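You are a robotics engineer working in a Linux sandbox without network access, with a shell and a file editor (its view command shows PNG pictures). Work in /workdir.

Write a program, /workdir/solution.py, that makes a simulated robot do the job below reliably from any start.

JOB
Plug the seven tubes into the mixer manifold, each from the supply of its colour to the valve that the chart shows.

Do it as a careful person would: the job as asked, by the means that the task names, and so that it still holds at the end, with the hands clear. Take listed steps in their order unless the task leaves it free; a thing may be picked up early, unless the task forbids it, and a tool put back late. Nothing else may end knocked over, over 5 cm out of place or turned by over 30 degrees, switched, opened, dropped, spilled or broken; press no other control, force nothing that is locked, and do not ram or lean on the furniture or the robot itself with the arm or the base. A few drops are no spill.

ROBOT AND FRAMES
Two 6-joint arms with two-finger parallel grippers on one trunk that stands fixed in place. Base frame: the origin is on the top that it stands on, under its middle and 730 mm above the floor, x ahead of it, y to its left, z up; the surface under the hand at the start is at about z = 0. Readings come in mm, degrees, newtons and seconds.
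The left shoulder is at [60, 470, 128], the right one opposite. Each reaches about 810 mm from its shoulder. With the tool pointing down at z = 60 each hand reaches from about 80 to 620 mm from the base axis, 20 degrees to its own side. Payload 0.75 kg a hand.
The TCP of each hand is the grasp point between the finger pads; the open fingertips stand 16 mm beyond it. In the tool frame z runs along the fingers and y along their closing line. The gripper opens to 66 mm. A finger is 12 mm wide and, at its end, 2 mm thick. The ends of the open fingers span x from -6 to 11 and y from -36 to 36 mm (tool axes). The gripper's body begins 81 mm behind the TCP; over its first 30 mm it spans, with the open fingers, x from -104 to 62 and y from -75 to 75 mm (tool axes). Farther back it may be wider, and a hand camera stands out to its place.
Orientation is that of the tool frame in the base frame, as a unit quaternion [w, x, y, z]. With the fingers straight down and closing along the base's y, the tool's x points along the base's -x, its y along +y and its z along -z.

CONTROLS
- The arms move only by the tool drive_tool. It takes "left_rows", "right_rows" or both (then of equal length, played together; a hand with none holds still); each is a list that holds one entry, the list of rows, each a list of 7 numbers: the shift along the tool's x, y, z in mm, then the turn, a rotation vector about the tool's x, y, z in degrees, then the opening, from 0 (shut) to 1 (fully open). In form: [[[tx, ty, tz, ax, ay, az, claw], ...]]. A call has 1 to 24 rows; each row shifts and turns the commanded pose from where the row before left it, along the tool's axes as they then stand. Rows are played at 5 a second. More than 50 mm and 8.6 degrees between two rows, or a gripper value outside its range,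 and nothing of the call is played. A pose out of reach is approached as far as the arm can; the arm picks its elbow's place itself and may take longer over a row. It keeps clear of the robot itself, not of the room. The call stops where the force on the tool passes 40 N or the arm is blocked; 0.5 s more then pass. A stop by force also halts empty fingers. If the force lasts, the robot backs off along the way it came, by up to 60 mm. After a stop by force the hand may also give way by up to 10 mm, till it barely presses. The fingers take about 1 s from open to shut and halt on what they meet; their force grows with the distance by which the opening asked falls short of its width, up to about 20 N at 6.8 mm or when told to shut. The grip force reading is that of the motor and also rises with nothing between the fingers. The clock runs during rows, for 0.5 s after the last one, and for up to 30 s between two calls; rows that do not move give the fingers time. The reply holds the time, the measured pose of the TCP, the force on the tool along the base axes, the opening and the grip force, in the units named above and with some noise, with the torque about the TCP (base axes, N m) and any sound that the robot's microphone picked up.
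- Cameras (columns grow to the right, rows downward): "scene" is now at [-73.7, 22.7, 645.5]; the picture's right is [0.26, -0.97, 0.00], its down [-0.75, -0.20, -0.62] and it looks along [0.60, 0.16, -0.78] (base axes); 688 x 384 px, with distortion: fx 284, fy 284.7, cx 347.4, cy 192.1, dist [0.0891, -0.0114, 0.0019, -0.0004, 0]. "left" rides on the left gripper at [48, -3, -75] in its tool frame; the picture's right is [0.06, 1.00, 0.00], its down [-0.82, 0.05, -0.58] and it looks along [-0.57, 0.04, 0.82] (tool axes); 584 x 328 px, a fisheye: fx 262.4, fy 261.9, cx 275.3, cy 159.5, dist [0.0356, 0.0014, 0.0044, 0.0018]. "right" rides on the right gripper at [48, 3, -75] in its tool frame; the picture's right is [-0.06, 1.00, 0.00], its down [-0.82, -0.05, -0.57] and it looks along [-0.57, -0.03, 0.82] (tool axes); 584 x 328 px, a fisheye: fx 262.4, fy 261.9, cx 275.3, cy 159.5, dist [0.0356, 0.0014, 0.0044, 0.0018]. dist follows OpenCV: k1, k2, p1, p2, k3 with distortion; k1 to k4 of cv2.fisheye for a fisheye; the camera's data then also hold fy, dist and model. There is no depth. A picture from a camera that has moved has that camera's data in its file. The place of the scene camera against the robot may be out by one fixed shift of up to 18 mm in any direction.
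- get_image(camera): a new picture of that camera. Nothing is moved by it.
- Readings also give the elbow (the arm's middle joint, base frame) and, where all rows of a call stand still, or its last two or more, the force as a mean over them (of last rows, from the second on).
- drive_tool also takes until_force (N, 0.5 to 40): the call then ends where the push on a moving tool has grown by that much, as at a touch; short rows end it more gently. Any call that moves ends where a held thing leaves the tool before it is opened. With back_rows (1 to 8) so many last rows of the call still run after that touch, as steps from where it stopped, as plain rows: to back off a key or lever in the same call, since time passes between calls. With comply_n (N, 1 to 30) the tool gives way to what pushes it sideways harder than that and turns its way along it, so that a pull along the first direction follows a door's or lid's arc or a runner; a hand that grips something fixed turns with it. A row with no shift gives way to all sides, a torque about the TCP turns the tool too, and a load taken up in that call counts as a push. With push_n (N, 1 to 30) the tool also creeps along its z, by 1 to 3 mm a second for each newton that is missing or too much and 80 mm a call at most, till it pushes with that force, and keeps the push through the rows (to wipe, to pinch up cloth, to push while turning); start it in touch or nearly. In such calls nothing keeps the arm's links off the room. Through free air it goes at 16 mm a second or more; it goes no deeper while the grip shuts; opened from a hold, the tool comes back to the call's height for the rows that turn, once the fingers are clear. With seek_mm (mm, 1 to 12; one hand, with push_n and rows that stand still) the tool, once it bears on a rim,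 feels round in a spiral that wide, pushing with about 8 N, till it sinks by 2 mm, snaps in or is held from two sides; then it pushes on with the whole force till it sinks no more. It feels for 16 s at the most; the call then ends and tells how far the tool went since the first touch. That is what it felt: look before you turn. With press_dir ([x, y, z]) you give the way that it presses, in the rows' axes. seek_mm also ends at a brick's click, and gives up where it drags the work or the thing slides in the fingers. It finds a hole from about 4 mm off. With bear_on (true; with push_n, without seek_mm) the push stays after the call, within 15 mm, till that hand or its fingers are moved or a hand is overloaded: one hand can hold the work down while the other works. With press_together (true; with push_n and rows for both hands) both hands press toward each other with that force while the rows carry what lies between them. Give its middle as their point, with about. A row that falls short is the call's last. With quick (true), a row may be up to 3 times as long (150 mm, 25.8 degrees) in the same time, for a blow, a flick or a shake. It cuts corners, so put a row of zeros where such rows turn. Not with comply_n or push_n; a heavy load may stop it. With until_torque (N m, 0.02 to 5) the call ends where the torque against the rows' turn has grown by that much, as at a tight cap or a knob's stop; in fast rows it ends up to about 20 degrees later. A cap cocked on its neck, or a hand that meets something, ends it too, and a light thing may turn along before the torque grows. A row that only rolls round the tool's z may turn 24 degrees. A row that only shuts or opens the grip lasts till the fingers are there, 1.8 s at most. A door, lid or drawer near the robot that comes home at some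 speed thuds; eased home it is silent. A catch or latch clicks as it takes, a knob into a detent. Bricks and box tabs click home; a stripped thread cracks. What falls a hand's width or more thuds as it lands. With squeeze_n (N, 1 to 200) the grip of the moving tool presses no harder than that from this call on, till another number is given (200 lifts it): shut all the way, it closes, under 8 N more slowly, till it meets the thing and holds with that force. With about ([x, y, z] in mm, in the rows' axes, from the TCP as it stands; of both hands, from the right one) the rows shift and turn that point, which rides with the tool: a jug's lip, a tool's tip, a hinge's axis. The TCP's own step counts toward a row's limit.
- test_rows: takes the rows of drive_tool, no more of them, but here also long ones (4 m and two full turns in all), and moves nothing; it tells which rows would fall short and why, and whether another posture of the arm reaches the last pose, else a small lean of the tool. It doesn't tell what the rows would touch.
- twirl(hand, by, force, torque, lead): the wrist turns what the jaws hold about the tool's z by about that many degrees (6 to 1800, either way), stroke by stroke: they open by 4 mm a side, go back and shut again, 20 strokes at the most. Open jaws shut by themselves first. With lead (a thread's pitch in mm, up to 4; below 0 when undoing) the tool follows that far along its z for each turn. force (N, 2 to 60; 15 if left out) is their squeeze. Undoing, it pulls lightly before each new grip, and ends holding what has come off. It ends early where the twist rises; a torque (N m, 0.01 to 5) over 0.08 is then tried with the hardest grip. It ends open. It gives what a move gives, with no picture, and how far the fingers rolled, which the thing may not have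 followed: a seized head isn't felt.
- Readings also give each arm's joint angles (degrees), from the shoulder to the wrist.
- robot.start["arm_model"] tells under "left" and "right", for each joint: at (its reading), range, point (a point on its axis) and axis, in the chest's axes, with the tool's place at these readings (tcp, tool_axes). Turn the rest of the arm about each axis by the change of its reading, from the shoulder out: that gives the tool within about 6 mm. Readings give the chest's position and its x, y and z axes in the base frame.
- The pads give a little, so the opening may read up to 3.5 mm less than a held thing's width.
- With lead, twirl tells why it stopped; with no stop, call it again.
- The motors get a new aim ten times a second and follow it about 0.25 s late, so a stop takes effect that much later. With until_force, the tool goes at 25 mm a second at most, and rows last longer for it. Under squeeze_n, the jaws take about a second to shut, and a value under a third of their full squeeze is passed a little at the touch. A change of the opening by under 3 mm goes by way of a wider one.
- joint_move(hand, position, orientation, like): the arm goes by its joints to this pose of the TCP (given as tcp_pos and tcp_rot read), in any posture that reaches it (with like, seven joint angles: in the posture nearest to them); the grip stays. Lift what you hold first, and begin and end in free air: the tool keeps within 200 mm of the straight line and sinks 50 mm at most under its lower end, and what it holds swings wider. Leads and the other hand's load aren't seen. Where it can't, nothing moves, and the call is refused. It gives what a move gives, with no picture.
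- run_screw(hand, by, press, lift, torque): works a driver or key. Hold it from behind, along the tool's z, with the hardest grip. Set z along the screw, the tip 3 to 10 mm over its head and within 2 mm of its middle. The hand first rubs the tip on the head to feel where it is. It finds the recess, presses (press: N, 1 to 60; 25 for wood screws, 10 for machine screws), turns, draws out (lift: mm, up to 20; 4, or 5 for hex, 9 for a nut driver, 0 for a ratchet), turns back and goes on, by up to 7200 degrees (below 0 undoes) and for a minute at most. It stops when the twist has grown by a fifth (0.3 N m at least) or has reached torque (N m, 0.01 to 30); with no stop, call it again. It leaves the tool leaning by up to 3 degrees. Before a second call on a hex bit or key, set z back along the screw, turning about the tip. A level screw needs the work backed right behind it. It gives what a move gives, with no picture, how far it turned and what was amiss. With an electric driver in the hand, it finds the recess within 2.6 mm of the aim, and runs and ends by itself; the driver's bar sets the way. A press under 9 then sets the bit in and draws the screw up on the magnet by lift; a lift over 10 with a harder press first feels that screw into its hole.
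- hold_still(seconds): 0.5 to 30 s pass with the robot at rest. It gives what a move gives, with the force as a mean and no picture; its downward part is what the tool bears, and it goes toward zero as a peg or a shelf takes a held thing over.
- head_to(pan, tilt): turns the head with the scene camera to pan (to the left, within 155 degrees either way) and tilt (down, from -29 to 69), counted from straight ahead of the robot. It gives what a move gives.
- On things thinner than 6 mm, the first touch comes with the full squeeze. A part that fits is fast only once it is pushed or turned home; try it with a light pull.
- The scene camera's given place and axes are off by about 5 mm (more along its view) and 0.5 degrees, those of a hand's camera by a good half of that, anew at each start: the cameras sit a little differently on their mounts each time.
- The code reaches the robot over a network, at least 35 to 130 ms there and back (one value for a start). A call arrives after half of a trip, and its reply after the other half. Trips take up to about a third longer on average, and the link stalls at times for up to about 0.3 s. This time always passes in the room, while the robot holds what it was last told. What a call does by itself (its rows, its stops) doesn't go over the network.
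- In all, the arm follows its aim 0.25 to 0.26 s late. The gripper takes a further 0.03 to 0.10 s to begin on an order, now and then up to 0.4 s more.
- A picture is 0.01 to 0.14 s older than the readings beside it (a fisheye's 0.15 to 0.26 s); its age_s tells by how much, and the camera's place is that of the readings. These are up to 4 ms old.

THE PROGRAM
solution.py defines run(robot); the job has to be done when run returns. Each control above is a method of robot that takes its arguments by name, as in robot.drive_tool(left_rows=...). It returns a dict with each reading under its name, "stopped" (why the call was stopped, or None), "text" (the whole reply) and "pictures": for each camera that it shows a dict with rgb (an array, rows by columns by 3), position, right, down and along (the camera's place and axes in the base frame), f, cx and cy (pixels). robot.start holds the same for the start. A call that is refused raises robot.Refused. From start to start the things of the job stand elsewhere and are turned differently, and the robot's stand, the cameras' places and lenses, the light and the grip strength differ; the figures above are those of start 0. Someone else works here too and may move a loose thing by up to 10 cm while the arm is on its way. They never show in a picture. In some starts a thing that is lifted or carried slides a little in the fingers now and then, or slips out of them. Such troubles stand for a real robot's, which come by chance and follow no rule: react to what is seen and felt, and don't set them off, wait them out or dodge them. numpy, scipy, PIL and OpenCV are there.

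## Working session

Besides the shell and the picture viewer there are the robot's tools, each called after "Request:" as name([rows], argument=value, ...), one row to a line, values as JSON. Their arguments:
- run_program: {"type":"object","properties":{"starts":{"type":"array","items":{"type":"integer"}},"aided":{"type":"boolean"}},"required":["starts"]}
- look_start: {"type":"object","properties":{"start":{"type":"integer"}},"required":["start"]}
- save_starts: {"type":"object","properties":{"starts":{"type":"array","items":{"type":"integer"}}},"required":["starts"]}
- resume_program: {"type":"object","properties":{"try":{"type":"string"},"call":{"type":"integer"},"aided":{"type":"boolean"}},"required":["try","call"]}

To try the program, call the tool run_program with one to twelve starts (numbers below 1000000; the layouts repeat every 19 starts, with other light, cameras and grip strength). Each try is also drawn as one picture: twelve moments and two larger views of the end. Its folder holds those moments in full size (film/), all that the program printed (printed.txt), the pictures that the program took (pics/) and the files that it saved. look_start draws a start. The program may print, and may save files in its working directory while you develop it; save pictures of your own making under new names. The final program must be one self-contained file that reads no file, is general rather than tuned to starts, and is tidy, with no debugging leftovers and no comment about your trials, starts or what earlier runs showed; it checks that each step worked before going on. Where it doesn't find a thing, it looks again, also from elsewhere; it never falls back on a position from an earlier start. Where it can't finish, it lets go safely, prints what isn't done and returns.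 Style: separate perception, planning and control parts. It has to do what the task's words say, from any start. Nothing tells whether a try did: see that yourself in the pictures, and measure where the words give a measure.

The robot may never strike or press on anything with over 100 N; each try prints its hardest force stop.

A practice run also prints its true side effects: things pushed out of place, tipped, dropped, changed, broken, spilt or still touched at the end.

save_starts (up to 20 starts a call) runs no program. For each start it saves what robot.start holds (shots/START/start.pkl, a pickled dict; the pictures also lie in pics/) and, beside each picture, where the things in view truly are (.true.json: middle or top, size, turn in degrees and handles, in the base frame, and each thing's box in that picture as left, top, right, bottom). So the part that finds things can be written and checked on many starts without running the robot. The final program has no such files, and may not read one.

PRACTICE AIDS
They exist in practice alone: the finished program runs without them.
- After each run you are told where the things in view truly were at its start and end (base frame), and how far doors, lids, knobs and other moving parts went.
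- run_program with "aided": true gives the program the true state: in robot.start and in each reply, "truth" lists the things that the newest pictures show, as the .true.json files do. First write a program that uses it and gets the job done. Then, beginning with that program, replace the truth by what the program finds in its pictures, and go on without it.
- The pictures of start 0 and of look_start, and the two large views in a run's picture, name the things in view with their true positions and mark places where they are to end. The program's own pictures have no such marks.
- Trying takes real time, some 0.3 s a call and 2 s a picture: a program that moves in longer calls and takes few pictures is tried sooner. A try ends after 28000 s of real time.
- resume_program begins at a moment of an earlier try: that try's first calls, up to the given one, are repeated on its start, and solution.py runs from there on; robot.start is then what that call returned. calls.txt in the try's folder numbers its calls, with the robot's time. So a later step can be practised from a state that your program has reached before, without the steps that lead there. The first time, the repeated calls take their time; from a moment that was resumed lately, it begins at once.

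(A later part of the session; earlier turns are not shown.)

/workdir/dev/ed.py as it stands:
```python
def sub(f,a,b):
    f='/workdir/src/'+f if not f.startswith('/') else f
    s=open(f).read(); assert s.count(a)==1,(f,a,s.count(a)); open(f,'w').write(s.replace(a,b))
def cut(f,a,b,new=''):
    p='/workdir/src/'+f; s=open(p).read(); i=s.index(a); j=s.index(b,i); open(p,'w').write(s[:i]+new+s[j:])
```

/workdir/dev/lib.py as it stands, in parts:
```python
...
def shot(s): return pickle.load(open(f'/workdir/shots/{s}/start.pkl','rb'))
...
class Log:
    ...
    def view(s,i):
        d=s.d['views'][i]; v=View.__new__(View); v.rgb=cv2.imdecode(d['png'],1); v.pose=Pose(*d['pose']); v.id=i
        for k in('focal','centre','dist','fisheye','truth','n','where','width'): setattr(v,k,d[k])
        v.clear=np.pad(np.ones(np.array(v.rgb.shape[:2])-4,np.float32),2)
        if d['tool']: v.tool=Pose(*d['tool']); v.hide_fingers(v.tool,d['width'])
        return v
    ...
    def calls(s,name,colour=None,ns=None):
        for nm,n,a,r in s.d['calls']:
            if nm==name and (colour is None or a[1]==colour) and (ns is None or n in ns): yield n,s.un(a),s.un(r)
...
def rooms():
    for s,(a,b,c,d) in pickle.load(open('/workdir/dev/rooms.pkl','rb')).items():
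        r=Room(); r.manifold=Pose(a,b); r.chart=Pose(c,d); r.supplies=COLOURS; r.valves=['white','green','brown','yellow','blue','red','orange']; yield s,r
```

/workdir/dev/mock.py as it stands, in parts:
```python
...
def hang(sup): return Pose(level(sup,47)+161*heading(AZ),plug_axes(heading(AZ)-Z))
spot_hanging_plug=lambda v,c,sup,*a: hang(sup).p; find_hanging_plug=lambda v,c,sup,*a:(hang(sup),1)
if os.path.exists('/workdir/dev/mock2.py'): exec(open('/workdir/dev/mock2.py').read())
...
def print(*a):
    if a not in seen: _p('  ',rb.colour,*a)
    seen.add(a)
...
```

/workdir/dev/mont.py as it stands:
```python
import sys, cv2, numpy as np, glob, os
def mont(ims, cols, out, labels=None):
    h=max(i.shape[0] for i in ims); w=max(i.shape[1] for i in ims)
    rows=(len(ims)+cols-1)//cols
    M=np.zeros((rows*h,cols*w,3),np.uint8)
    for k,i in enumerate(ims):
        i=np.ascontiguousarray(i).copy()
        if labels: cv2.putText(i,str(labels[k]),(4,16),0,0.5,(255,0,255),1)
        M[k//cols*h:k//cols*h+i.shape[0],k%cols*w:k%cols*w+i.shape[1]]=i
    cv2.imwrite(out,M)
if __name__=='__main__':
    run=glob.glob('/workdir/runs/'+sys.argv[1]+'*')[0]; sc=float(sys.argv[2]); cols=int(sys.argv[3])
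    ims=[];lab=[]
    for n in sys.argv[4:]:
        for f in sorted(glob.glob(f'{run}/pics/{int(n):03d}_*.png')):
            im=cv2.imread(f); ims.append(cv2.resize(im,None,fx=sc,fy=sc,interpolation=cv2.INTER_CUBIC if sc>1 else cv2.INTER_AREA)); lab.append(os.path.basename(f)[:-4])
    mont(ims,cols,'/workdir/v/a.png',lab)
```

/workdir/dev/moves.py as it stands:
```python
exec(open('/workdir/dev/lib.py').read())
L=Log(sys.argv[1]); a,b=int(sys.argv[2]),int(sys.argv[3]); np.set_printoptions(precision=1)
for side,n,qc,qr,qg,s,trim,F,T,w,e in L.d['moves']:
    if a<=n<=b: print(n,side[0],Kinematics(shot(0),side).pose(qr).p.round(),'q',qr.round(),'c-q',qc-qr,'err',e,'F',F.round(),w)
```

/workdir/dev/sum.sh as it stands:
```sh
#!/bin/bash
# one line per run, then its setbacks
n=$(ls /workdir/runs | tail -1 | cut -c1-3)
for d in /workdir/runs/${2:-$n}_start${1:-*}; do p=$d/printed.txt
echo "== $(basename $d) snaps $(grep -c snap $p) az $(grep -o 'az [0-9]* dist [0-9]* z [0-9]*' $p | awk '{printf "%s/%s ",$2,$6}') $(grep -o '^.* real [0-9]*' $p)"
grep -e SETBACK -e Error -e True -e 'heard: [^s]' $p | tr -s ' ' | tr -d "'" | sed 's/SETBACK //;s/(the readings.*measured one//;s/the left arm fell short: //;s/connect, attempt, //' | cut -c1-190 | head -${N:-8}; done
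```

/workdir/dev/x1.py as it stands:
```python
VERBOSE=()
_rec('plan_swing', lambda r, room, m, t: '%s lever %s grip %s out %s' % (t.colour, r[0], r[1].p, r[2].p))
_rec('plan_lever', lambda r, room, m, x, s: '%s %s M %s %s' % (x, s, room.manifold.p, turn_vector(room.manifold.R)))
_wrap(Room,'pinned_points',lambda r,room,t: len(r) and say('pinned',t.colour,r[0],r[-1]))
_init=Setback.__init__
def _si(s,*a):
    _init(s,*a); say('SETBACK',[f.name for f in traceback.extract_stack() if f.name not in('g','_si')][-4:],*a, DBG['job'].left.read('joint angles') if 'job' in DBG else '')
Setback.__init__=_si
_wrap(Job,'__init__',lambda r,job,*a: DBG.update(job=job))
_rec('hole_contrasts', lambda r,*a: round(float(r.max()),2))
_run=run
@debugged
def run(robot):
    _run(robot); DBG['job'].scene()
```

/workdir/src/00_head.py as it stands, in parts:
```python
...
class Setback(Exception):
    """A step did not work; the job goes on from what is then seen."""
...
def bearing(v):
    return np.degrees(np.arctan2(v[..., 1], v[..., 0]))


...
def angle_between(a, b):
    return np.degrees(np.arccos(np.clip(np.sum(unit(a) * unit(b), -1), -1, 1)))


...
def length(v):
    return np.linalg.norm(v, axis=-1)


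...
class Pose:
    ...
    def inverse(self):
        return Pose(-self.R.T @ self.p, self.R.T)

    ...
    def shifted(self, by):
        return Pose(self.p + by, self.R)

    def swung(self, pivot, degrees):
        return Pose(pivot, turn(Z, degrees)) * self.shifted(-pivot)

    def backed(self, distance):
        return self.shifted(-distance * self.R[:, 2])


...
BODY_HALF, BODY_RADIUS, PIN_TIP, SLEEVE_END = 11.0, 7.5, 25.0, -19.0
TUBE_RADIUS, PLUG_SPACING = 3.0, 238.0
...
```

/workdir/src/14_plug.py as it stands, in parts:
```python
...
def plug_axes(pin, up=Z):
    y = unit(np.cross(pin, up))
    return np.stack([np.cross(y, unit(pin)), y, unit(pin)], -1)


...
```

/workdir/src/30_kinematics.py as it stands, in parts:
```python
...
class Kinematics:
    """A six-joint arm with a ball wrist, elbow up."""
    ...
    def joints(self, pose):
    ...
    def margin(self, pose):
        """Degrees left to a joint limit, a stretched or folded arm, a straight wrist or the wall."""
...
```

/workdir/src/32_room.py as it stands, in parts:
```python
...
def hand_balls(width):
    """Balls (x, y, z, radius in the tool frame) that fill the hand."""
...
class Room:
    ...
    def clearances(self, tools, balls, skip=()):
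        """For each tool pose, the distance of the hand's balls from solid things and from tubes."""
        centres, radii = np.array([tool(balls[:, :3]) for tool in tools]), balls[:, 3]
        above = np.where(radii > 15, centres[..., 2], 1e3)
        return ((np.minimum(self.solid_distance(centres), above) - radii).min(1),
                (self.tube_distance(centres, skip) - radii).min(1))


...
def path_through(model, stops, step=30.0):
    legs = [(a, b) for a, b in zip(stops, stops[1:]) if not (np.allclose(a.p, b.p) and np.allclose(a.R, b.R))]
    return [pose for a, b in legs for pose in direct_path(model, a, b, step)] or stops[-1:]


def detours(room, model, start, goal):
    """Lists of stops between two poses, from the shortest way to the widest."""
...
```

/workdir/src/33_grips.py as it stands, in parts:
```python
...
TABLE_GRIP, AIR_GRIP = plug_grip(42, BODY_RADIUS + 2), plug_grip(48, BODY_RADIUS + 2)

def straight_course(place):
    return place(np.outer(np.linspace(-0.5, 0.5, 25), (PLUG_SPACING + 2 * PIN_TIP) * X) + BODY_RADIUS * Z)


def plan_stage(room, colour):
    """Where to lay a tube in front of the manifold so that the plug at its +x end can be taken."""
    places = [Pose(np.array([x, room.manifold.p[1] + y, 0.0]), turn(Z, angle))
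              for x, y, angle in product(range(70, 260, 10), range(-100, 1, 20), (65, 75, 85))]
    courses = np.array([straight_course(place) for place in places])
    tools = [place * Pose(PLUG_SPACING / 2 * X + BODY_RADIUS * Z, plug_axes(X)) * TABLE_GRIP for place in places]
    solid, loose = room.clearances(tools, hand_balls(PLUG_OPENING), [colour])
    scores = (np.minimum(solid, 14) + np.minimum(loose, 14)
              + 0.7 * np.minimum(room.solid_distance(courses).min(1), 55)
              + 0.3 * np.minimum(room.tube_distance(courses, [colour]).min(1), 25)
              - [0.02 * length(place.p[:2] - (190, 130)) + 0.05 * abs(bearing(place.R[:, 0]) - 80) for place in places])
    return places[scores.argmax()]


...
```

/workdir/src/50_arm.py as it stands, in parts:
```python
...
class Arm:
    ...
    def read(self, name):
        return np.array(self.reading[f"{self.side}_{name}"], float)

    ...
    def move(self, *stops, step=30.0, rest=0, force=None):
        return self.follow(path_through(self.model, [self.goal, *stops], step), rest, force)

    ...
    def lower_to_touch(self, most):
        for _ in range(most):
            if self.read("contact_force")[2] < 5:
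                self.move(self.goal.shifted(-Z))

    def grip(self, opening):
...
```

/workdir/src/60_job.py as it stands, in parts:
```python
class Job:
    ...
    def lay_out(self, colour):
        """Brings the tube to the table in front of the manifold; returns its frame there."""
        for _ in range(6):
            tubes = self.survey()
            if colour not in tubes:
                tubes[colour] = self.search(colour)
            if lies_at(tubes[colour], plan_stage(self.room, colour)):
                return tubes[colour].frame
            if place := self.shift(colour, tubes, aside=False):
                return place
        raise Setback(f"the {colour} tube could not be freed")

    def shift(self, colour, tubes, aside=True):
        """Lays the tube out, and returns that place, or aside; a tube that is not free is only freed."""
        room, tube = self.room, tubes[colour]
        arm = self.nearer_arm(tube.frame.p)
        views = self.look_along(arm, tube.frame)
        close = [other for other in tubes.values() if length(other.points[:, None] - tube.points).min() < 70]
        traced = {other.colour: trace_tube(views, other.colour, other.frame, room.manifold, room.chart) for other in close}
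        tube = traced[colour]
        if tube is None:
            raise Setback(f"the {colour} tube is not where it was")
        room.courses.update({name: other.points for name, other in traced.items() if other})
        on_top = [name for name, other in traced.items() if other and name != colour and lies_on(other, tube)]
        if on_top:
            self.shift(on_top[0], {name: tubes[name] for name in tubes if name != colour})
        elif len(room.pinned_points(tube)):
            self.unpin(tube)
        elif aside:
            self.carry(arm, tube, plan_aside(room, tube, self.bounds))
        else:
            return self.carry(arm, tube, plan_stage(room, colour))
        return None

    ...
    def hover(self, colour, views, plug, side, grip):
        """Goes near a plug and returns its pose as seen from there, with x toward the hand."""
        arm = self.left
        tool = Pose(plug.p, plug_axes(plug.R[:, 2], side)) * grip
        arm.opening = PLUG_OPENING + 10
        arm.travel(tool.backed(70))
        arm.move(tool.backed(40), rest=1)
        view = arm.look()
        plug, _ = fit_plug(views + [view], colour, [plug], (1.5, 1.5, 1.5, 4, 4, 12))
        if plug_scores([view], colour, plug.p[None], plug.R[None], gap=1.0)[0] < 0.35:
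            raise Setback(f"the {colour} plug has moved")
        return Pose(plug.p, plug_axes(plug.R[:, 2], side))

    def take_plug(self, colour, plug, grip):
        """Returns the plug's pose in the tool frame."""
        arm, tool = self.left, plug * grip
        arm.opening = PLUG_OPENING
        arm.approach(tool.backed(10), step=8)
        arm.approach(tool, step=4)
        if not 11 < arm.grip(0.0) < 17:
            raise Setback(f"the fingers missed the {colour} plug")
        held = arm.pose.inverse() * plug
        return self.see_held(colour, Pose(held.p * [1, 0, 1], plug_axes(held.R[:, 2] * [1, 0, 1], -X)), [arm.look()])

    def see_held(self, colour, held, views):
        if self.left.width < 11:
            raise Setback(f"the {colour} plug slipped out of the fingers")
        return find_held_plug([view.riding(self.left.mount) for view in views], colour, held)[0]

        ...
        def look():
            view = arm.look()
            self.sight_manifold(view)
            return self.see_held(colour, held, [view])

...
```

```bash
cd /workdir && N=22 bash dev/sum.sh; grep -h -e ' spot ' runs/040_start{5,13}/printed.txt | tr -s ' ' | cut -c1-120; grep -h -e ' spot green' runs/040_start84/printed.txt | tr -s ' ' | cut -c1-120 | head -12
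```

```text
== 040_start13 snaps 14 az 190/53 181/43 180/40 198/39 164/58 187/47 169/48  [754 1115] real 1106
[147 221] lies_on (green, blue, True)
[361 534] lies_on (white, green, True)
== 040_start5 snaps 14 az 184/49 125/48 169/55 183/46 149/50 137/38 175/49  [719 1114] real 1112
[63 115] [plug_supply, hover, travel, plan_route] the arm has no free way [ 90.7 -8.4 0. 112.5 -12.4 94.3 -7.4]
[618 966] [carry, take_tube, grip, play] stopped in row 1 (left hand): the force on the tool passed its limit at 40 N  [ 31.2 -14.1 0. 150.8 -2. 46.2 -129.2]
== 040_start84 snaps 13 az 172/47 172/48 174/47 309/51 195/53 68/53 143/22 70/40 136/36 72/52 176/52 182/20  [951 1572] real 1465
[75 150] [shift, unpin, swing_out, take_tube] the green tube has moved [ 29.3 48.7 0. 46.8 27.2 102.9 -123.2]
[210 361] lies_on (white, blue, True)
[328 536] lies_on (brown, orange, True)
[509 806] [attempt, plug_valve, follow, play] stopped in row 12 (left hand): the held thing left the tool; the commanded pose is now the measured one [ 58.2 13.5 0. 96.5 -29.7 114.9 -122.2]
[518 823] [plug_valve, spot_free_plug] the free green plug was not spotted [ 70.5 -6.8 0. 101.6 -28.8 91.1 -70.7]
[524 836] [plug_valve, spot_free_plug] the free green plug was not spotted [ 70.8 -7. 0. 102. -28.6 90.8 -70.3]
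[530 849] [plug_valve, spot_free_plug] the free green plug was not spotted [ 70.4 -7. 0. 102. -28.5 90.8 -70.6]
[536 862] [plug_valve, spot_free_plug] the free green plug was not spotted [ 70.2 -7.2 0. 102. -28.7 90.8 -71. ]
[692 1099] [_conn, plug_valve] the free white plug is out of reach [ -3.2 13. 0. 101. 23.5 95.5 56.3]
[704 1129] [_conn, plug_valve] the free white plug is out of reach [ -3.3 11.9 0. 102.7 23.9 94.4 56.8]
[716 1159] [_conn, plug_valve] the free white plug is out of reach [ -2.9 13.1 0. 100.8 23.3 95.4 55.6]
[728 1189] [_conn, plug_valve] the free white plug is out of reach [ -2.9 13.3 0. 100.7 23.5 95.3 55.8]
[740 1218] [_conn, plug_valve] the free white plug is out of reach [ -3.1 12.4 0. 101.8 23.6 94.9 56.4]
[846 1374] [plug_valve, spot_free_plug] the free green plug was not spotted [ 70.6 -7.1 0. 102.1 -28.7 90.8 -70.4]
[852 1386] [plug_valve, spot_free_plug] the free green plug was not spotted [ 70.7 -7.3 0. 102.2 -28.4 90.7 -70.2]
[858 1399] [plug_valve, spot_free_plug] the free green plug was not spotted [ 70.6 -7.2 0. 102.4 -28.5 90.4 -70.4]
[864 1412] [plug_valve, spot_free_plug] the free green plug was not spotted [ 70.2 -7.2 0. 102.3 -28.6 90.5 -70.7]
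[870 1424] [plug_valve, spot_free_plug] the free green plug was not spotted [ 70. -7.4 0. 102.1 -28.7 90.6 -71. ]
[917 1500] [plug_valve, spot_free_plug] the free green plug was not spotted [ 70.3 -7.5 0. 103. -28.6 90. -70.2]
[923 1513] [plug_valve, spot_free_plug] the free green plug was not spotted [ 70.1 -7.1 0. 102.2 -28.5 90.3 -70.6]
[929 1526] [plug_valve, spot_free_plug] the free green plug was not spotted [ 70.4 -6.9 0. 102.1 -28.5 90.5 -70.5]
[935 1538] [plug_valve, spot_free_plug] the free green plug was not spotted [ 70.2 -6.9 0. 102.6 -28.7 89.9 -70.2]
[120 193] spot red [34] [138.3 47. 43.5] 
[125 204] spot red [35, 36] [137.7 46.9 49.1] 
[214 336] spot blue [55] [215.6 231. 38.3] 
[219 347] spot blue [56, 57] [210.7 228.2 41.1] 
[304 466] spot orange [76] [147.5 164.7 51.5] err [ 8.5 -2.3 0.5] tilt 180/48
[309 476] spot orange [77, 78] [148. 167.5 51.5] err [9. 0.5 0.5] tilt 180/48
[391 604] spot green [97] [150.5 165.6 38.8] err [13.5 -0.4 -2.2] tilt 180/47
[473 728] spot yellow [116] [176.5 292.7 46.6] err [12.5 -3.3 2.6] tilt 180/48
[478 739] spot yellow [117, 118] [176.3 292.9 49.4] err [12.3 -3.1 5.4] tilt 180/48
[562 866] spot white [137] [392.9 392.3 52.9] err [ 82.9 141.3 15.9] tilt 180/1
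[567 876] spot white [138, 139] [200.8 357.8 44.4] err [13.8 -8.2 13.4] tilt 180/44
[676 1054] spot brown [164] [161.9 301.4 44.9] err [12.9 -1.6 0.9] tilt 180/46
[681 1065] spot brown [165, 166] [161.3 301.5 50.6] err [12.3 -1.5 6.6] tilt 180/46
[102 156] spot red [27] [256.5 56.2 56. ] 
[107 166] spot red [28, 29] [257.3 56.4 44.6] 
[221 333] spot blue [56] [251.5 119.2 45.6] 
[226 344] spot blue [57, 58] [251.8 122. 42.7] 
[310 458] spot orange [77] [250.2 162.4 28.6] err [11.2 1.4 -4.4] tilt 180/44
[315 468] spot orange [78, 79] [247.3 159.6 48.3] err [ 8.3 -1.4 15.3] tilt 180/44
[440 658] spot green [110] [252.8 147.5 33.4] err [ 7.8 2.5 -0.6] tilt 180/45
[525 781] spot yellow [129] [244.5 277.7 59.8] err [ 0.5 -3.3 8.8] tilt 180/50
[530 792] spot yellow [130, 131] [245.4 280.4 54.1] err [ 1.4 -0.6 3.1] tilt 180/50
[621 922] spot white [150] [236.9 253.5 42.5] err [2.9 0.5 2.5] tilt 180/45
[626 932] spot white [151, 152] [236.9 250.6 45.3] err [ 2.9 -2.4 5.3] tilt 180/45
[711 1055] spot brown [171] [233.9 338.8 48.4] err [ 0.9 -2.2 5.4] tilt 180/48
[716 1065] spot brown [172, 173] [235.6 344.2 42.7] err [ 2.6 3.2 -0.3] tilt 180/48
[490 770] spot green [117] None False
[495 780] spot green [118, 119] [480.5 125.7 21.9] err [ 16.5 40.7 -26.1] tilt 180/44
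[514 816] spot green [124] None False
[518 823] spot green [125, 126] None False
[520 828] spot green [127] None False
[524 836] spot green [128, 129] None False
[526 841] spot green [130] None False
[530 849] spot green [131, 132] None False
[532 854] spot green [133] None False
[536 862] spot green [134, 135] None False
[842 1365] spot green [219] None False
[846 1374] spot green [220, 221] None False
```

```bash
cd /workdir && cat > dev/vv.py <<'E'
exec(open('/workdir/dev/lib.py').read())
ims=[];lab=[]
for a in sys.argv[2:]:
    r,ids=a.split(':'); L=Log(r)
    for i in map(int,ids.split(',')):
        v=L.view(i); im=v.rgb[:,:,::-1]
        im=im[:300,40:540] if v.fisheye else cv2.resize(im[90:270,190:490],(500,300),interpolation=cv2.INTER_CUBIC)
        ims.append(im.copy()); lab.append(f'{r[4:]} {i} n{v.n} {v.where[-2]}')
mont(ims,int(sys.argv[1]),'/workdir/v/a.png',lab)
E
python3 - <<'E'
exec(open('/workdir/dev/lib.py').read())
L=Log('040_start84')
print([(i,v['n'],v['where'][-2][:8]) for i,v in enumerate(L.d['views']) if i in range(13,32) or i in range(100,127)])
E
awk -F'[][ ]+' '$2>425 && $2<515' runs/040_start84/printed.txt | grep -v track_man | tr -s ' ' | cut -c1-160;  awk -F'[][ ]+' '$2>36 && $2<110' runs/040_start84/printed.txt | grep -e swing -e SETB| tr -s ' ' | cut -c1-160
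```

```text
[(13, 36, 'survey'), (14, 38, 'look_alo'), (15, 40, 'look_alo'), (16, 42, 'swing_ou'), (17, 68, 'survey'), (18, 70, 'look_alo'), (19, 72, 'look_alo'), (20, 75, 'swing_ou'), (21, 79, 'survey'), (22, 81, 'look_alo'), (23, 83, 'look_alo'), (24, 86, 'swing_ou'), (25, 112, 'survey'), (26, 113, 'survey'), (27, 115, 'search'), (28, 117, 'search'), (29, 120, 'look_alo'), (30, 122, 'look_alo'), (31, 124, 'carry'), (100, 404, 'plug_val'), (101, 407, 'plug_val'), (102, 411, 'plug_val'), (103, 415, 'insert'), (104, 417, 'insert'), (105, 432, 'survey'), (106, 434, 'search'), (107, 436, 'search'), (108, 439, 'look_alo'), (109, 441, 'look_alo'), (110, 444, 'carry'), (111, 459, 'look_alo'), (112, 461, 'look_alo'), (113, 465, 'plug_sup'), (114, 469, 'plug_sup'), (115, 473, 'insert'), (116, 475, 'insert'), (117, 490, 'spot_fre'), (118, 493, 'spot_fre'), (119, 495, 'spot_fre'), (120, 497, 'plug_val'), (121, 499, 'plug_val'), (122, 502, 'plug_val'), (123, 506, 'plug_val'), (124, 514, 'spot_fre'), (125, 516, 'spot_fre'), (126, 518, 'spot_fre')]
[426 672] heard: snap
[432 683] find green 105 [331.2 -0.7 0. ]
[437 689] find green 106 [243.3 -52.1 0. ]
[441 694] lies_on ('white', 'green', False)
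[441 694] plan_carry green grip [303.4 -5.8 21.4] z [ 0. 0. -10.] release [195.6 134.8 23.1] over 120
[461 731] fit_plug [111, 112] green [182.5 227.6 7.9] pin [-1.1 9.9 0.4] score 0.66 err [10.2 -1.4 1.1] tilt 92/90
[465 740] fit_plug [111, 112, 113] green [181.9 227.5 8.6] pin [-1.2 9.9 -0.4] score 0.63 err [ 9.6 -1.6 1.5] tilt 88/90
[469 744] find_held_plug [114] green [ 1.5 0.1 13.9] slant 44.4 score 0.54 err [ 8.8 -1.5 1.3] tilt 89/90
[473 755] find_held_plug [115] green [ 0.6 -0.2 15.3] slant 45.9 score 0.54 err [ 8.4 -3.1 -0.7] tilt 9/8
[475 757] find_held_plug [116] green [ 0.1 0. 16.9] slant 46.1 score 0.62 err [ 7.6 -3.3 -1.4] tilt 0/1
[486 767] heard: snap
[490 770] spot green [117] None False
[495 780] spot green [118, 119] [480.5 125.7 21.9] err [ 16.5 40.7 -26.1] tilt 180/44
[499 786] find_hanging_plug az 309 dist 151 z 51 score 0.47 err [ 5.9 -3. -0.7] tilt 43/48
[502 792] fit_plug [120, 121, 122] green [471.2 78.2 49.3] pin [ 1.7 -6.5 -7.4] score 0.40 err [ 6.7 -8.7 6.1] tilt 42/44
[506 797] find_held_plug [123] green [ 9.3 -0.6 16. ] slant 37.7 score 0.37 err [ 6.3 -2.8 2.2] tilt 33/42
[509 806] SETBACK ['attempt', 'plug_valve', 'follow', 'play'] the left arm fell short: stopped in row 12 (left hand): the held thing left the tool; the commande
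[514 816] spot green [124] None False
[40 80] plan_swing green lever 62.0 grip [229. 113.9 19.7] out [270.9 -18.4 31.7]
[72 142] plan_swing green lever -50.0 grip [434.4 126.8 34.8] out [429. 39. 48.6]
[75 150] SETBACK ['shift', 'unpin', 'swing_out', 'take_tube'] the green tube has moved [ 29.3 48.7 0. 46.8 27.2 102.9 -123.2]
[83 164] plan_swing green lever -50.0 grip [438.1 130.3 31.7] out [432.7 41.5 45.5]
```

```bash
cd /workdir && python3 dev/vv.py 3 040_start84:17,25,109,112,116,117,120,124,125
```

```text
(no output)
```

View /workdir/v/a.png

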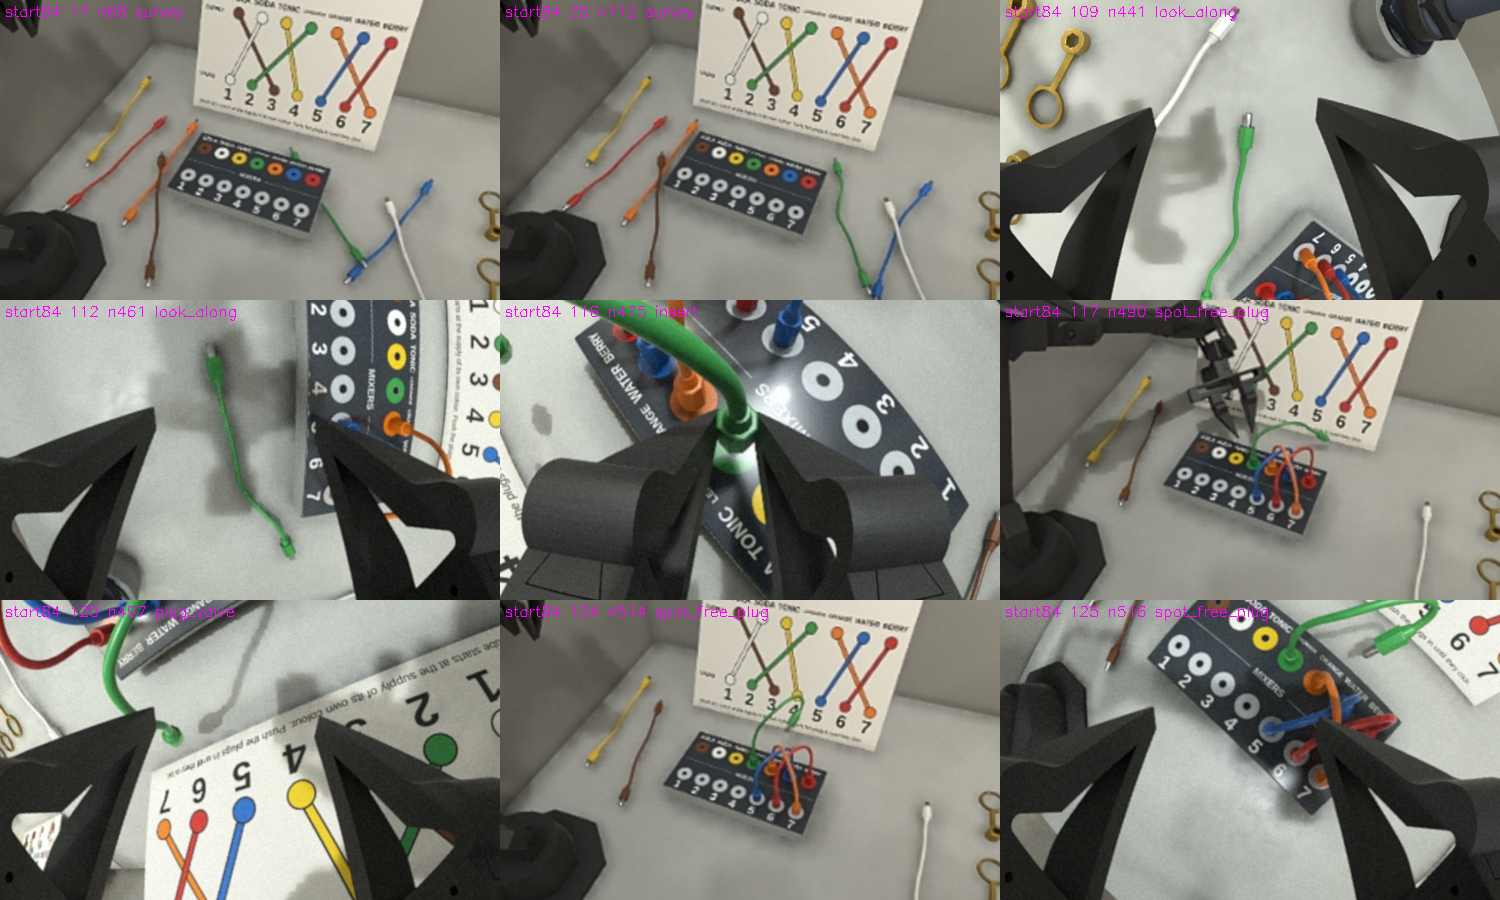

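```bash
cd /workdir && awk -F'[][ ]+' '($2>36 && $2<82) || ($2>605 && $2<640)' runs/040_start5/printed.txt | grep -v track_man | tr -s ' ' | cut -c1-170; python3 dev/moves.py 040_start5 613 620 | cut -c1-200; awk -F'[][ ]+' '($2>655 && $2<745)' runs/040_start84/printed.txt | grep -v -e track_man -e SETB | tr -s ' ' | cut -c1-170; python3 - <<'E'
exec(open('/workdir/dev/lib.py').read())
L=Log('040_start5')
print([(i,v['n'],v['where'][-2][:8]) for i,v in enumerate(L.d['views']) if 55<v['n']<70 or 608<v['n']<625])
E
cat runs/02[2-5]*/printed.txt runs/039*/printed.txt runs/040*/printed.txt | grep -o 'az [0-9]*' | awk '{h[int($2/15)*15]++} END{for(k in h) print k,h[k]}' | sort -n | tr '\n' ';'
```

```text
[37 71] find red 14 [418.7 451.3 0. ]
[42 80] find red 15 [420. 450.4 0. ]
[46 84] lies_on ('brown', 'red', False)
[46 84] plan_carry red grip [418.9 451.9 17. ] z [ 0. 0. -10.] release [119.8 153.4 23. ] over 120
[63 115] fit_plug [20, 21] red [104.2 270.6 9.5] pin [-1.5 9.9 -0.2] score 0.77 
[63 115] SETBACK ['plug_supply', 'hover', 'travel', 'plan_route'] the arm has no free way [ 90.7 -8.4 0. 112.5 -12.4 94.3 -7.4]
[65 120] find red 22 [123.6 155.8 0. ]
[70 126] find red 23 [126.6 126.5 0. ]
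[74 132] lies_on ('green', 'red', False)
[74 132] lies_on ('blue', 'red', False)
[74 132] plan_carry red grip [122.9 145.7 17. ] z [ 0. 0. -10.] release [127.6 111.6 23. ] over 120
[609 953] plan_carry brown grip [224.8 365.9 17. ] z [ 0. 0. -10.] release [138. 177.1 23. ] over 144
[618 966] SETBACK ['carry', 'take_tube', 'grip', 'play'] the left arm fell short: stopped in row 1 (left hand): the force on the tool passed its limit at 40 N (the readin
[622 974] find brown 152 [207.2 358.5 0. ]
[627 980] find brown 153 [205.8 356. 0. ]
[631 985] plan_carry brown grip [225.5 369.5 17. ] z [ 0. 0. -10.] release [138.9 183.1 23. ] over 150
613 l [216. 376.  33.] q [  33.  -17.  149.   -2.   51. -128.] c-q [-0.9  0.3  0.3  0.   0.3 -0.9] err [-1.6 -0.7 -0.9] F [-1. -1.  2.] 20.2
614 l [219. 376.  17.] q [  32.  -14.  150.   -2.   46. -129.] c-q [-0.7  0.   0.5  0.1  0.4 -0.9] err [ 1.3 -0.5 -0.1] F [ 1. -1.  2.] 20.2
615 l [219. 376.  16.] q [  32.  -14.  150.   -2.   46. -129.] c-q [-0.5  0.   0.5  0.1  0.5 -0.7] err [ 1.6  0.2 -0.4] F [0. 1. 3.] 20.2
616 l [219. 376.  16.] q [  32.  -14.  150.   -2.   46. -129.] c-q [-0.6  0.2  0.6  0.1  0.2 -0.7] err [1.5 0.1 0.6] F [-3. -1. 12.] 20.2
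619 l [218. 380.  16.] q [  31.  -14.  151.   -2.   46. -129.] c-q [ 0.1 -0.   0.1 -0.2  0.1  0.4] err [ 0.6 -0.6  0.2] F [ 2. -2.  4.] 29.7
620 l [214. 382.  65.] q [  32.  -24.  146.   -2.   60. -129.] c-q [-0.2 -0.1 -1.3 -0.   0.5 -0. ] err [-3.8  0.8 -0.3] F [ 1.  1. -2.] 30.1
[658 1048] fit_plug [163, 164, 165] white [199.4 255.8 9.1] pin [ 0.8 10. -0.5] score 0.75 err [ 8.6 -2.2 1. ] tilt 87/91
[662 1053] find_held_plug [166] white [ 0.9 0.3 13.8] slant 44.7 score 0.50 err [ 9.1 -1.5 0.9] tilt 90/90
[666 1064] find_held_plug [167] white [ 0.2 0. 15.3] slant 45.0 score 0.55 err [ 9.4 -2.5 -1.1] tilt 8/8
[668 1065] find_held_plug [168] white [-0.2 0.1 16.3] slant 44.2 score 0.54 err [ 9.2 -2.8 -1.5] tilt 1/1
[678 1074] heard: snap
[682 1078] spot white [169] [368.1 435.7 57.3] err [ -2.9 161.7 20.3] tilt 180/1
[687 1089] spot white [170, 171] [346.6 396. 24.1] err [-24.4 122. -12.9] tilt 180/1
[692 1099] find_hanging_plug az 68 dist 60 z 53 score 0.54 err [30.7 57.9 14.1] tilt 109/1
[694 1110] spot white [174] [225.6 220.2 54.5] err [ 9.6 -0.8 10.5] tilt 180/47
[699 1118] spot white [175, 176] [344.4 395.4 24.1] err [-26.6 121.4 -12.9] tilt 180/1
[704 1129] find_hanging_plug az 143 dist 114 z 22 score 0.47 err [-84. 67.1 -20.6] tilt 41/1
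[706 1140] spot white [179] [225.6 220.2 54.5] err [ 9.6 -0.8 10.5] tilt 180/47
[711 1149] spot white [180, 181] [348.7 396.6 24.1] err [-22.3 122.6 -12.9] tilt 180/1
[716 1159] find_hanging_plug az 70 dist 70 z 40 score 0.49 err [32.2 66.5 -3.1] tilt 30/1
[718 1169] spot white [184] [225.6 220.2 54.5] err [ 9.6 -0.8 10.5] tilt 180/47
[723 1178] spot white [185, 186] [348.9 395.9 21.9] err [-22.1 121.9 -15.1] tilt 180/1
[728 1189] find_hanging_plug az 136 dist 108 z 36 score 0.49 err [-71. 73.3 -6.5] tilt 46/1
[730 1198] spot white [189] [225.6 220.2 54.5] err [ 9.6 -0.8 10.5] tilt 180/47
[735 1207] spot white [190, 191] [346.6 396. 24.1] err [-24.4 122. -12.9] tilt 180/1
[740 1218] find_hanging_plug az 72 dist 67 z 52 score 0.54 err [28.7 65.4 13.5] tilt 121/1
[742 1228] find brown 194 [361.4 441.3 0. ]
[(20, 61, 'look_alo'), (21, 63, 'look_alo'), (22, 65, 'survey'), (23, 67, 'search'), (24, 69, 'search'), (150, 609, 'look_alo'), (151, 612, 'carry'), (152, 622, 'survey'), (153, 624, 'search')]
60 3;105 1;120 1;135 7;150 9;165 57;180 35;195 5;225 2;240 2;270 1;300 1;
```

```bash
cd /workdir && cat > dev/t21.py <<'E'
exec(open('/workdir/dev/lib.py').read())
K=Kinematics(shot(5),'left')
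L=Log('040_start5')
n,a,r=next(L.calls('plan_carry')); room=a[0]; print(a[3].p,bearing(a[3].R[:,0]),room.manifold.p)
n,a,r=next(L.calls('fit_plug',ns=[63])); plug=r[0]
tool=Pose(plug.p, plug_axes(plug.R[:, 2], Z))*TABLE_GRIP
for d in(0,40,70): print(d,K.joints(tool.backed(d)),K.margin(tool.backed(d)),room.clearances([tool.backed(d)],hand_balls(66),['red']))
start=L.view(21).tool; goal=tool.backed(70); print(start.p,K.joints(start),K.margin(start))
for stops in list(detours(room,K,start,goal))[:24]:
    path=path_through(K,[start,*stops,goal],30); print(round(min(map(K.margin,path))),round(room.clearances(path,hand_balls(66))[0].min()),end=' | ')
print()
R=[]
for d in sorted(glob.glob('runs/02[3-5]_*')+glob.glob('runs/039_*')+glob.glob('runs/04*')):
    M=Log(os.path.basename(d)).d['moves']
    for a,b in zip(M,M[1:]):
        if 18<a[9]<22 and b[9]<9: R.append((a[7][2],b[7][2],length(b[7]),b[9],a[3][2]))
R=np.array(R); print(len(R)); print(R[np.argsort(-R[:,2])[:12]]); print(np.percentile(R,[5,50,95],axis=0))
E
python3 dev/t21.py
```

```text
[120.   154.95   0.  ] 85.0 [275.2  174.95  32.82]
0 [ 79.06  21.76 118.69  -1.52  86.53 178.68] -3.6776735543069208 (array([19.07]), array([29.63]))
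40 [ 79.21  21.81 111.01  -1.41  94.16 178.59] -3.590714419060447 (array([37.25]), array([64.87]))
70 [ 79.32  22.49 104.72  -1.35  99.77 178.53] -3.5345105082486725 (array([48.95]), array([93.71]))
[ 93.35 215.18 172.88] [ 90.75  -8.57 112.3  -10.58  91.38  -5.01] 7.884853994931063
-4 49 | -4 49 | -4 49 | -4 49 | -4 48 | -9 48 | -19 48 | -9 43 | -4 49 | -4 49 | -4 49 | -4 17 | -4 37 | -4 41 | -4 37 | -9 44 | -4 49 | -4 49 | -4 49 | -4 22 | -4 37 | -4 43 | -4 37 | -9 49 | 
152
[[ 10.8   21.3   24.17   4.7  141.07]
 [  8.1   18.5   20.39   4.7  138.82]
 [ 10.1   17.9   20.24   4.8  137.92]
 [  8.1   17.9   19.43   4.8  133.24]
 [  9.7   16.7   17.98   4.8  121.33]
 [ 11.    16.3   17.61   4.4  125.98]
 [ 10.6   16.2   17.49   4.4  140.45]
 [ 10.6   15.5   17.21   4.8  140.04]
 [ 10.7   16.1   17.12   4.4  146.75]
 [  9.9   16.3   16.97   5.   144.95]
 [ 10.8   16.    16.44   4.6  146.57]
 [  7.9   15.4   15.89   4.4  144.32]]
[[  1.41   0.9    1.55   4.    44.03]
 [  6.5    6.6    7.72   4.6  107.65]
 [ 10.8   16.14  17.16   5.   144.15]]
```

```bash
cd /workdir && python3 - <<'E'
exec(open('dev/ed.py').read())
sub('50_arm.py','''        for _ in range(most):
            if self.read("contact_force")[2] < 5:
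                self.move(self.goal.shifted(-Z))
''','''        for _ in range(2 * most):
            if self.read("contact_force")[2] < 5:
                self.move(self.goal.shifted(-0.5 * Z))
''')
sub('33_grips.py','def plan_stage(room, colour):','def plan_stage(room, model, colour):')
sub('33_grips.py','''    scores = (np.minimum(solid, 14) + np.minimum(loose, 14)
''','''    wrist_room = np.array([model.limits[5, 1] - abs(model.joints(tool)[5]) for tool in tools])
    scores = (np.minimum(solid, 14) + np.minimum(loose, 14) + 0.5 * np.minimum(wrist_room, 25)
''')
s=open('src/60_job.py').read().replace('plan_stage(self.room, colour)','plan_stage(self.room, self.left.model, colour)').replace('plan_stage(room, colour)','plan_stage(room, self.left.model, colour)'); open('src/60_job.py','w').write(s)
E
cat > dev/t22.py <<'E'
exec(open('/workdir/dev/lib.py').read())
K=Kinematics(shot(5),'left')
old={}
for f in sorted(glob.glob('keep/src_038/*.py')): exec(open(f).read(),old)
for s,r in rooms():
    o=[]
    for p in(old['plan_stage'](r,'red'),plan_stage(r,K,'red')):
        t=Pose(p.p,p.R) * Pose(PLUG_SPACING / 2 * X + BODY_RADIUS * Z, plug_axes(X)) * TABLE_GRIP
        o+=[p.p[:2].round(),round(bearing(p.R[:,0])),round(K.joints(t)[5]),round(K.margin(t)),'|']
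    print(s,r.manifold.p[:2].round(),*o)
H=[]
for d in sorted(glob.glob('runs/02[3-5]_*')+glob.glob('runs/039_*')+glob.glob('runs/04*')):
    L=Log(os.path.basename(d))
    for nm,n,a,r in L.d['calls']:
        if nm=='find_held_plug' and 'take_plug' in L.d['views'][a[0][0][1]]['where']: H.append([*r[0][1],angle_between(r[0][2][:,2],Z),r[1],'plug_valve' in L.d['views'][a[0][0][1]]['where']])
H=np.array(H)
for k in(0,1): print(np.percentile(H[H[:,5]==k],[0,1,5,50,95,99,100],axis=0))
print(TABLE_GRIP.inverse().p,AIR_GRIP.inverse().p)
E
python3 dev/t22.py
```

```text
0 [396. 173.] [190. 133.] 75 158 17 | [200. 113.] 65 151 24 |
1 [351. 178.] [190. 138.] 85 164 11 | [160.  78.] 65 154 21 |
2 [395. 190.] [190. 130.] 75 158 17 | [200.  90.] 65 150 25 |
4 [370. 188.] [190. 128.] 85 164 11 | [170.  88.] 65 153 22 |
5 [276. 175.] [140. 155.] 85 169 6 | [140. 155.] 85 169 6 |
6 [430. 190.] [190. 130.] 75 158 17 | [220. 130.] 65 150 25 |
7 [381. 199.] [190. 139.] 75 158 17 | [190. 119.] 65 153 22 |
8 [340. 198.] [190. 138.] 85 164 11 | [170. 118.] 75 160 15 |
9 [337. 195.] [180. 135.] 75 159 16 | [170. 175.] 65 156 19 |
10 [390. 187.] [190. 127.] 75 158 17 | [190. 127.] 65 153 22 |
11 [365. 190.] [190. 130.] 75 158 17 | [170.  90.] 65 153 22 |
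13 [372. 199.] [190. 139.] 75 158 17 | [170.  99.] 65 154 21 |
14 [341. 186.] [190. 126.] 85 164 11 | [170. 126.] 75 160 15 |
15 [387. 197.] [190. 137.] 75 158 17 | [190. 117.] 65 152 23 |
17 [429. 180.] [190. 140.] 75 158 17 | [220. 120.] 65 150 25 |
18 [374. 185.] [190. 125.] 75 158 17 | [180. 105.] 65 153 22 |
[[-1.65 -0.18 11.74 38.7   0.42  0.  ]
 [-1.14 -0.03 12.32 39.38  0.43  0.  ]
 [-0.32  0.08 12.84 39.78  0.47  0.  ]
 [ 0.73  0.26 14.16 42.72  0.53  0.  ]
 [ 1.74  0.48 15.65 45.95  0.62  0.  ]
 [ 1.99  0.53 16.86 46.47  0.66  0.  ]
 [ 2.55  0.59 17.24 48.4   0.68  0.  ]]
[[-1.9  -0.62  7.13 37.67  0.36  1.  ]
 [-1.73 -0.24  7.17 42.58  0.37  1.  ]
 [-1.29  0.01  7.67 43.94  0.4   1.  ]
 [ 0.5   0.24  9.6  48.26  0.48  1.  ]
 [ 1.82  0.5  11.27 51.71  0.54  1.  ]
 [ 2.74  0.59 12.19 53.16  0.56  1.  ]
 [ 9.3   0.63 16.04 54.56  0.6   1.  ]]
[ 0.44  0.   10.64] [1.14 0.   9.94]
```

```bash
cd /workdir && python3 - <<'E'
exec(open('dev/ed.py').read())
sub('33_grips.py','def plan_stage(room, model, colour):','def plan_stage(room, colour):')
sub('33_grips.py','''    wrist_room = np.array([model.limits[5, 1] - abs(model.joints(tool)[5]) for tool in tools])
    scores = (np.minimum(solid, 14) + np.minimum(loose, 14) + 0.5 * np.minimum(wrist_room, 25)
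''','''    scores = (np.minimum(solid, 14) + np.minimum(loose, 14)
''')
s=open('src/60_job.py').read().replace('plan_stage(self.room, self.left.model, colour)','plan_stage(self.room, colour)').replace('plan_stage(room, self.left.model, colour)','plan_stage(room, colour)'); open('src/60_job.py','w').write(s)
sub('33_grips.py','''def straight_course(place):''','''def grip_in_reach(model, plug, grip):
    """The tool's pose at a plug; where the wrist is at its end, the closing fingers turn the plug a little."""
    tools = [(plug * grip).swung(plug.p, angle) for angle in (0, -5, 5, -10, 10, -15, 15, -20, 20)]
    return max(tools, key=lambda tool: min(model.margin(tool), 2))


def straight_course(place):''')
sub('60_job.py','tool = Pose(plug.p, plug_axes(plug.R[:, 2], side)) * grip','tool = grip_in_reach(arm.model, Pose(plug.p, plug_axes(plug.R[:, 2], side)), grip)')
sub('60_job.py','''        arm, tool = self.left, plug * grip
''','''        arm, tool = self.left, grip_in_reach(self.left.model, plug, grip)
''')
sub('60_job.py','''        return self.see_held(colour, Pose(held.p * [1, 0, 1], plug_axes(held.R[:, 2] * [1, 0, 1], -X)), [arm.look()])
''','''        held = self.see_held(colour, Pose(held.p * [1, 0, 1], plug_axes(held.R[:, 2] * [1, 0, 1], -X)), [arm.look()])
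        if abs(held.p[0]) > 5:
            raise Setback(f"the {colour} plug sits badly in the fingers")
        return held
''')
E
bash dev/build.sh dev/dbg.py dev/x1.py; sed -i 's/spot_hanging_plug=lambda v,c,sup,\*a/spot_hanging_plug=lambda v,c,sup,*a/' dev/mock.py; python3 dev/mock.py 5
```

```text
1898 solution.py
5 t 842 cpu 21 {'m': (-1, 'park', 'yel'), 'c': (-4, 'plug_valve', 'red')}
```

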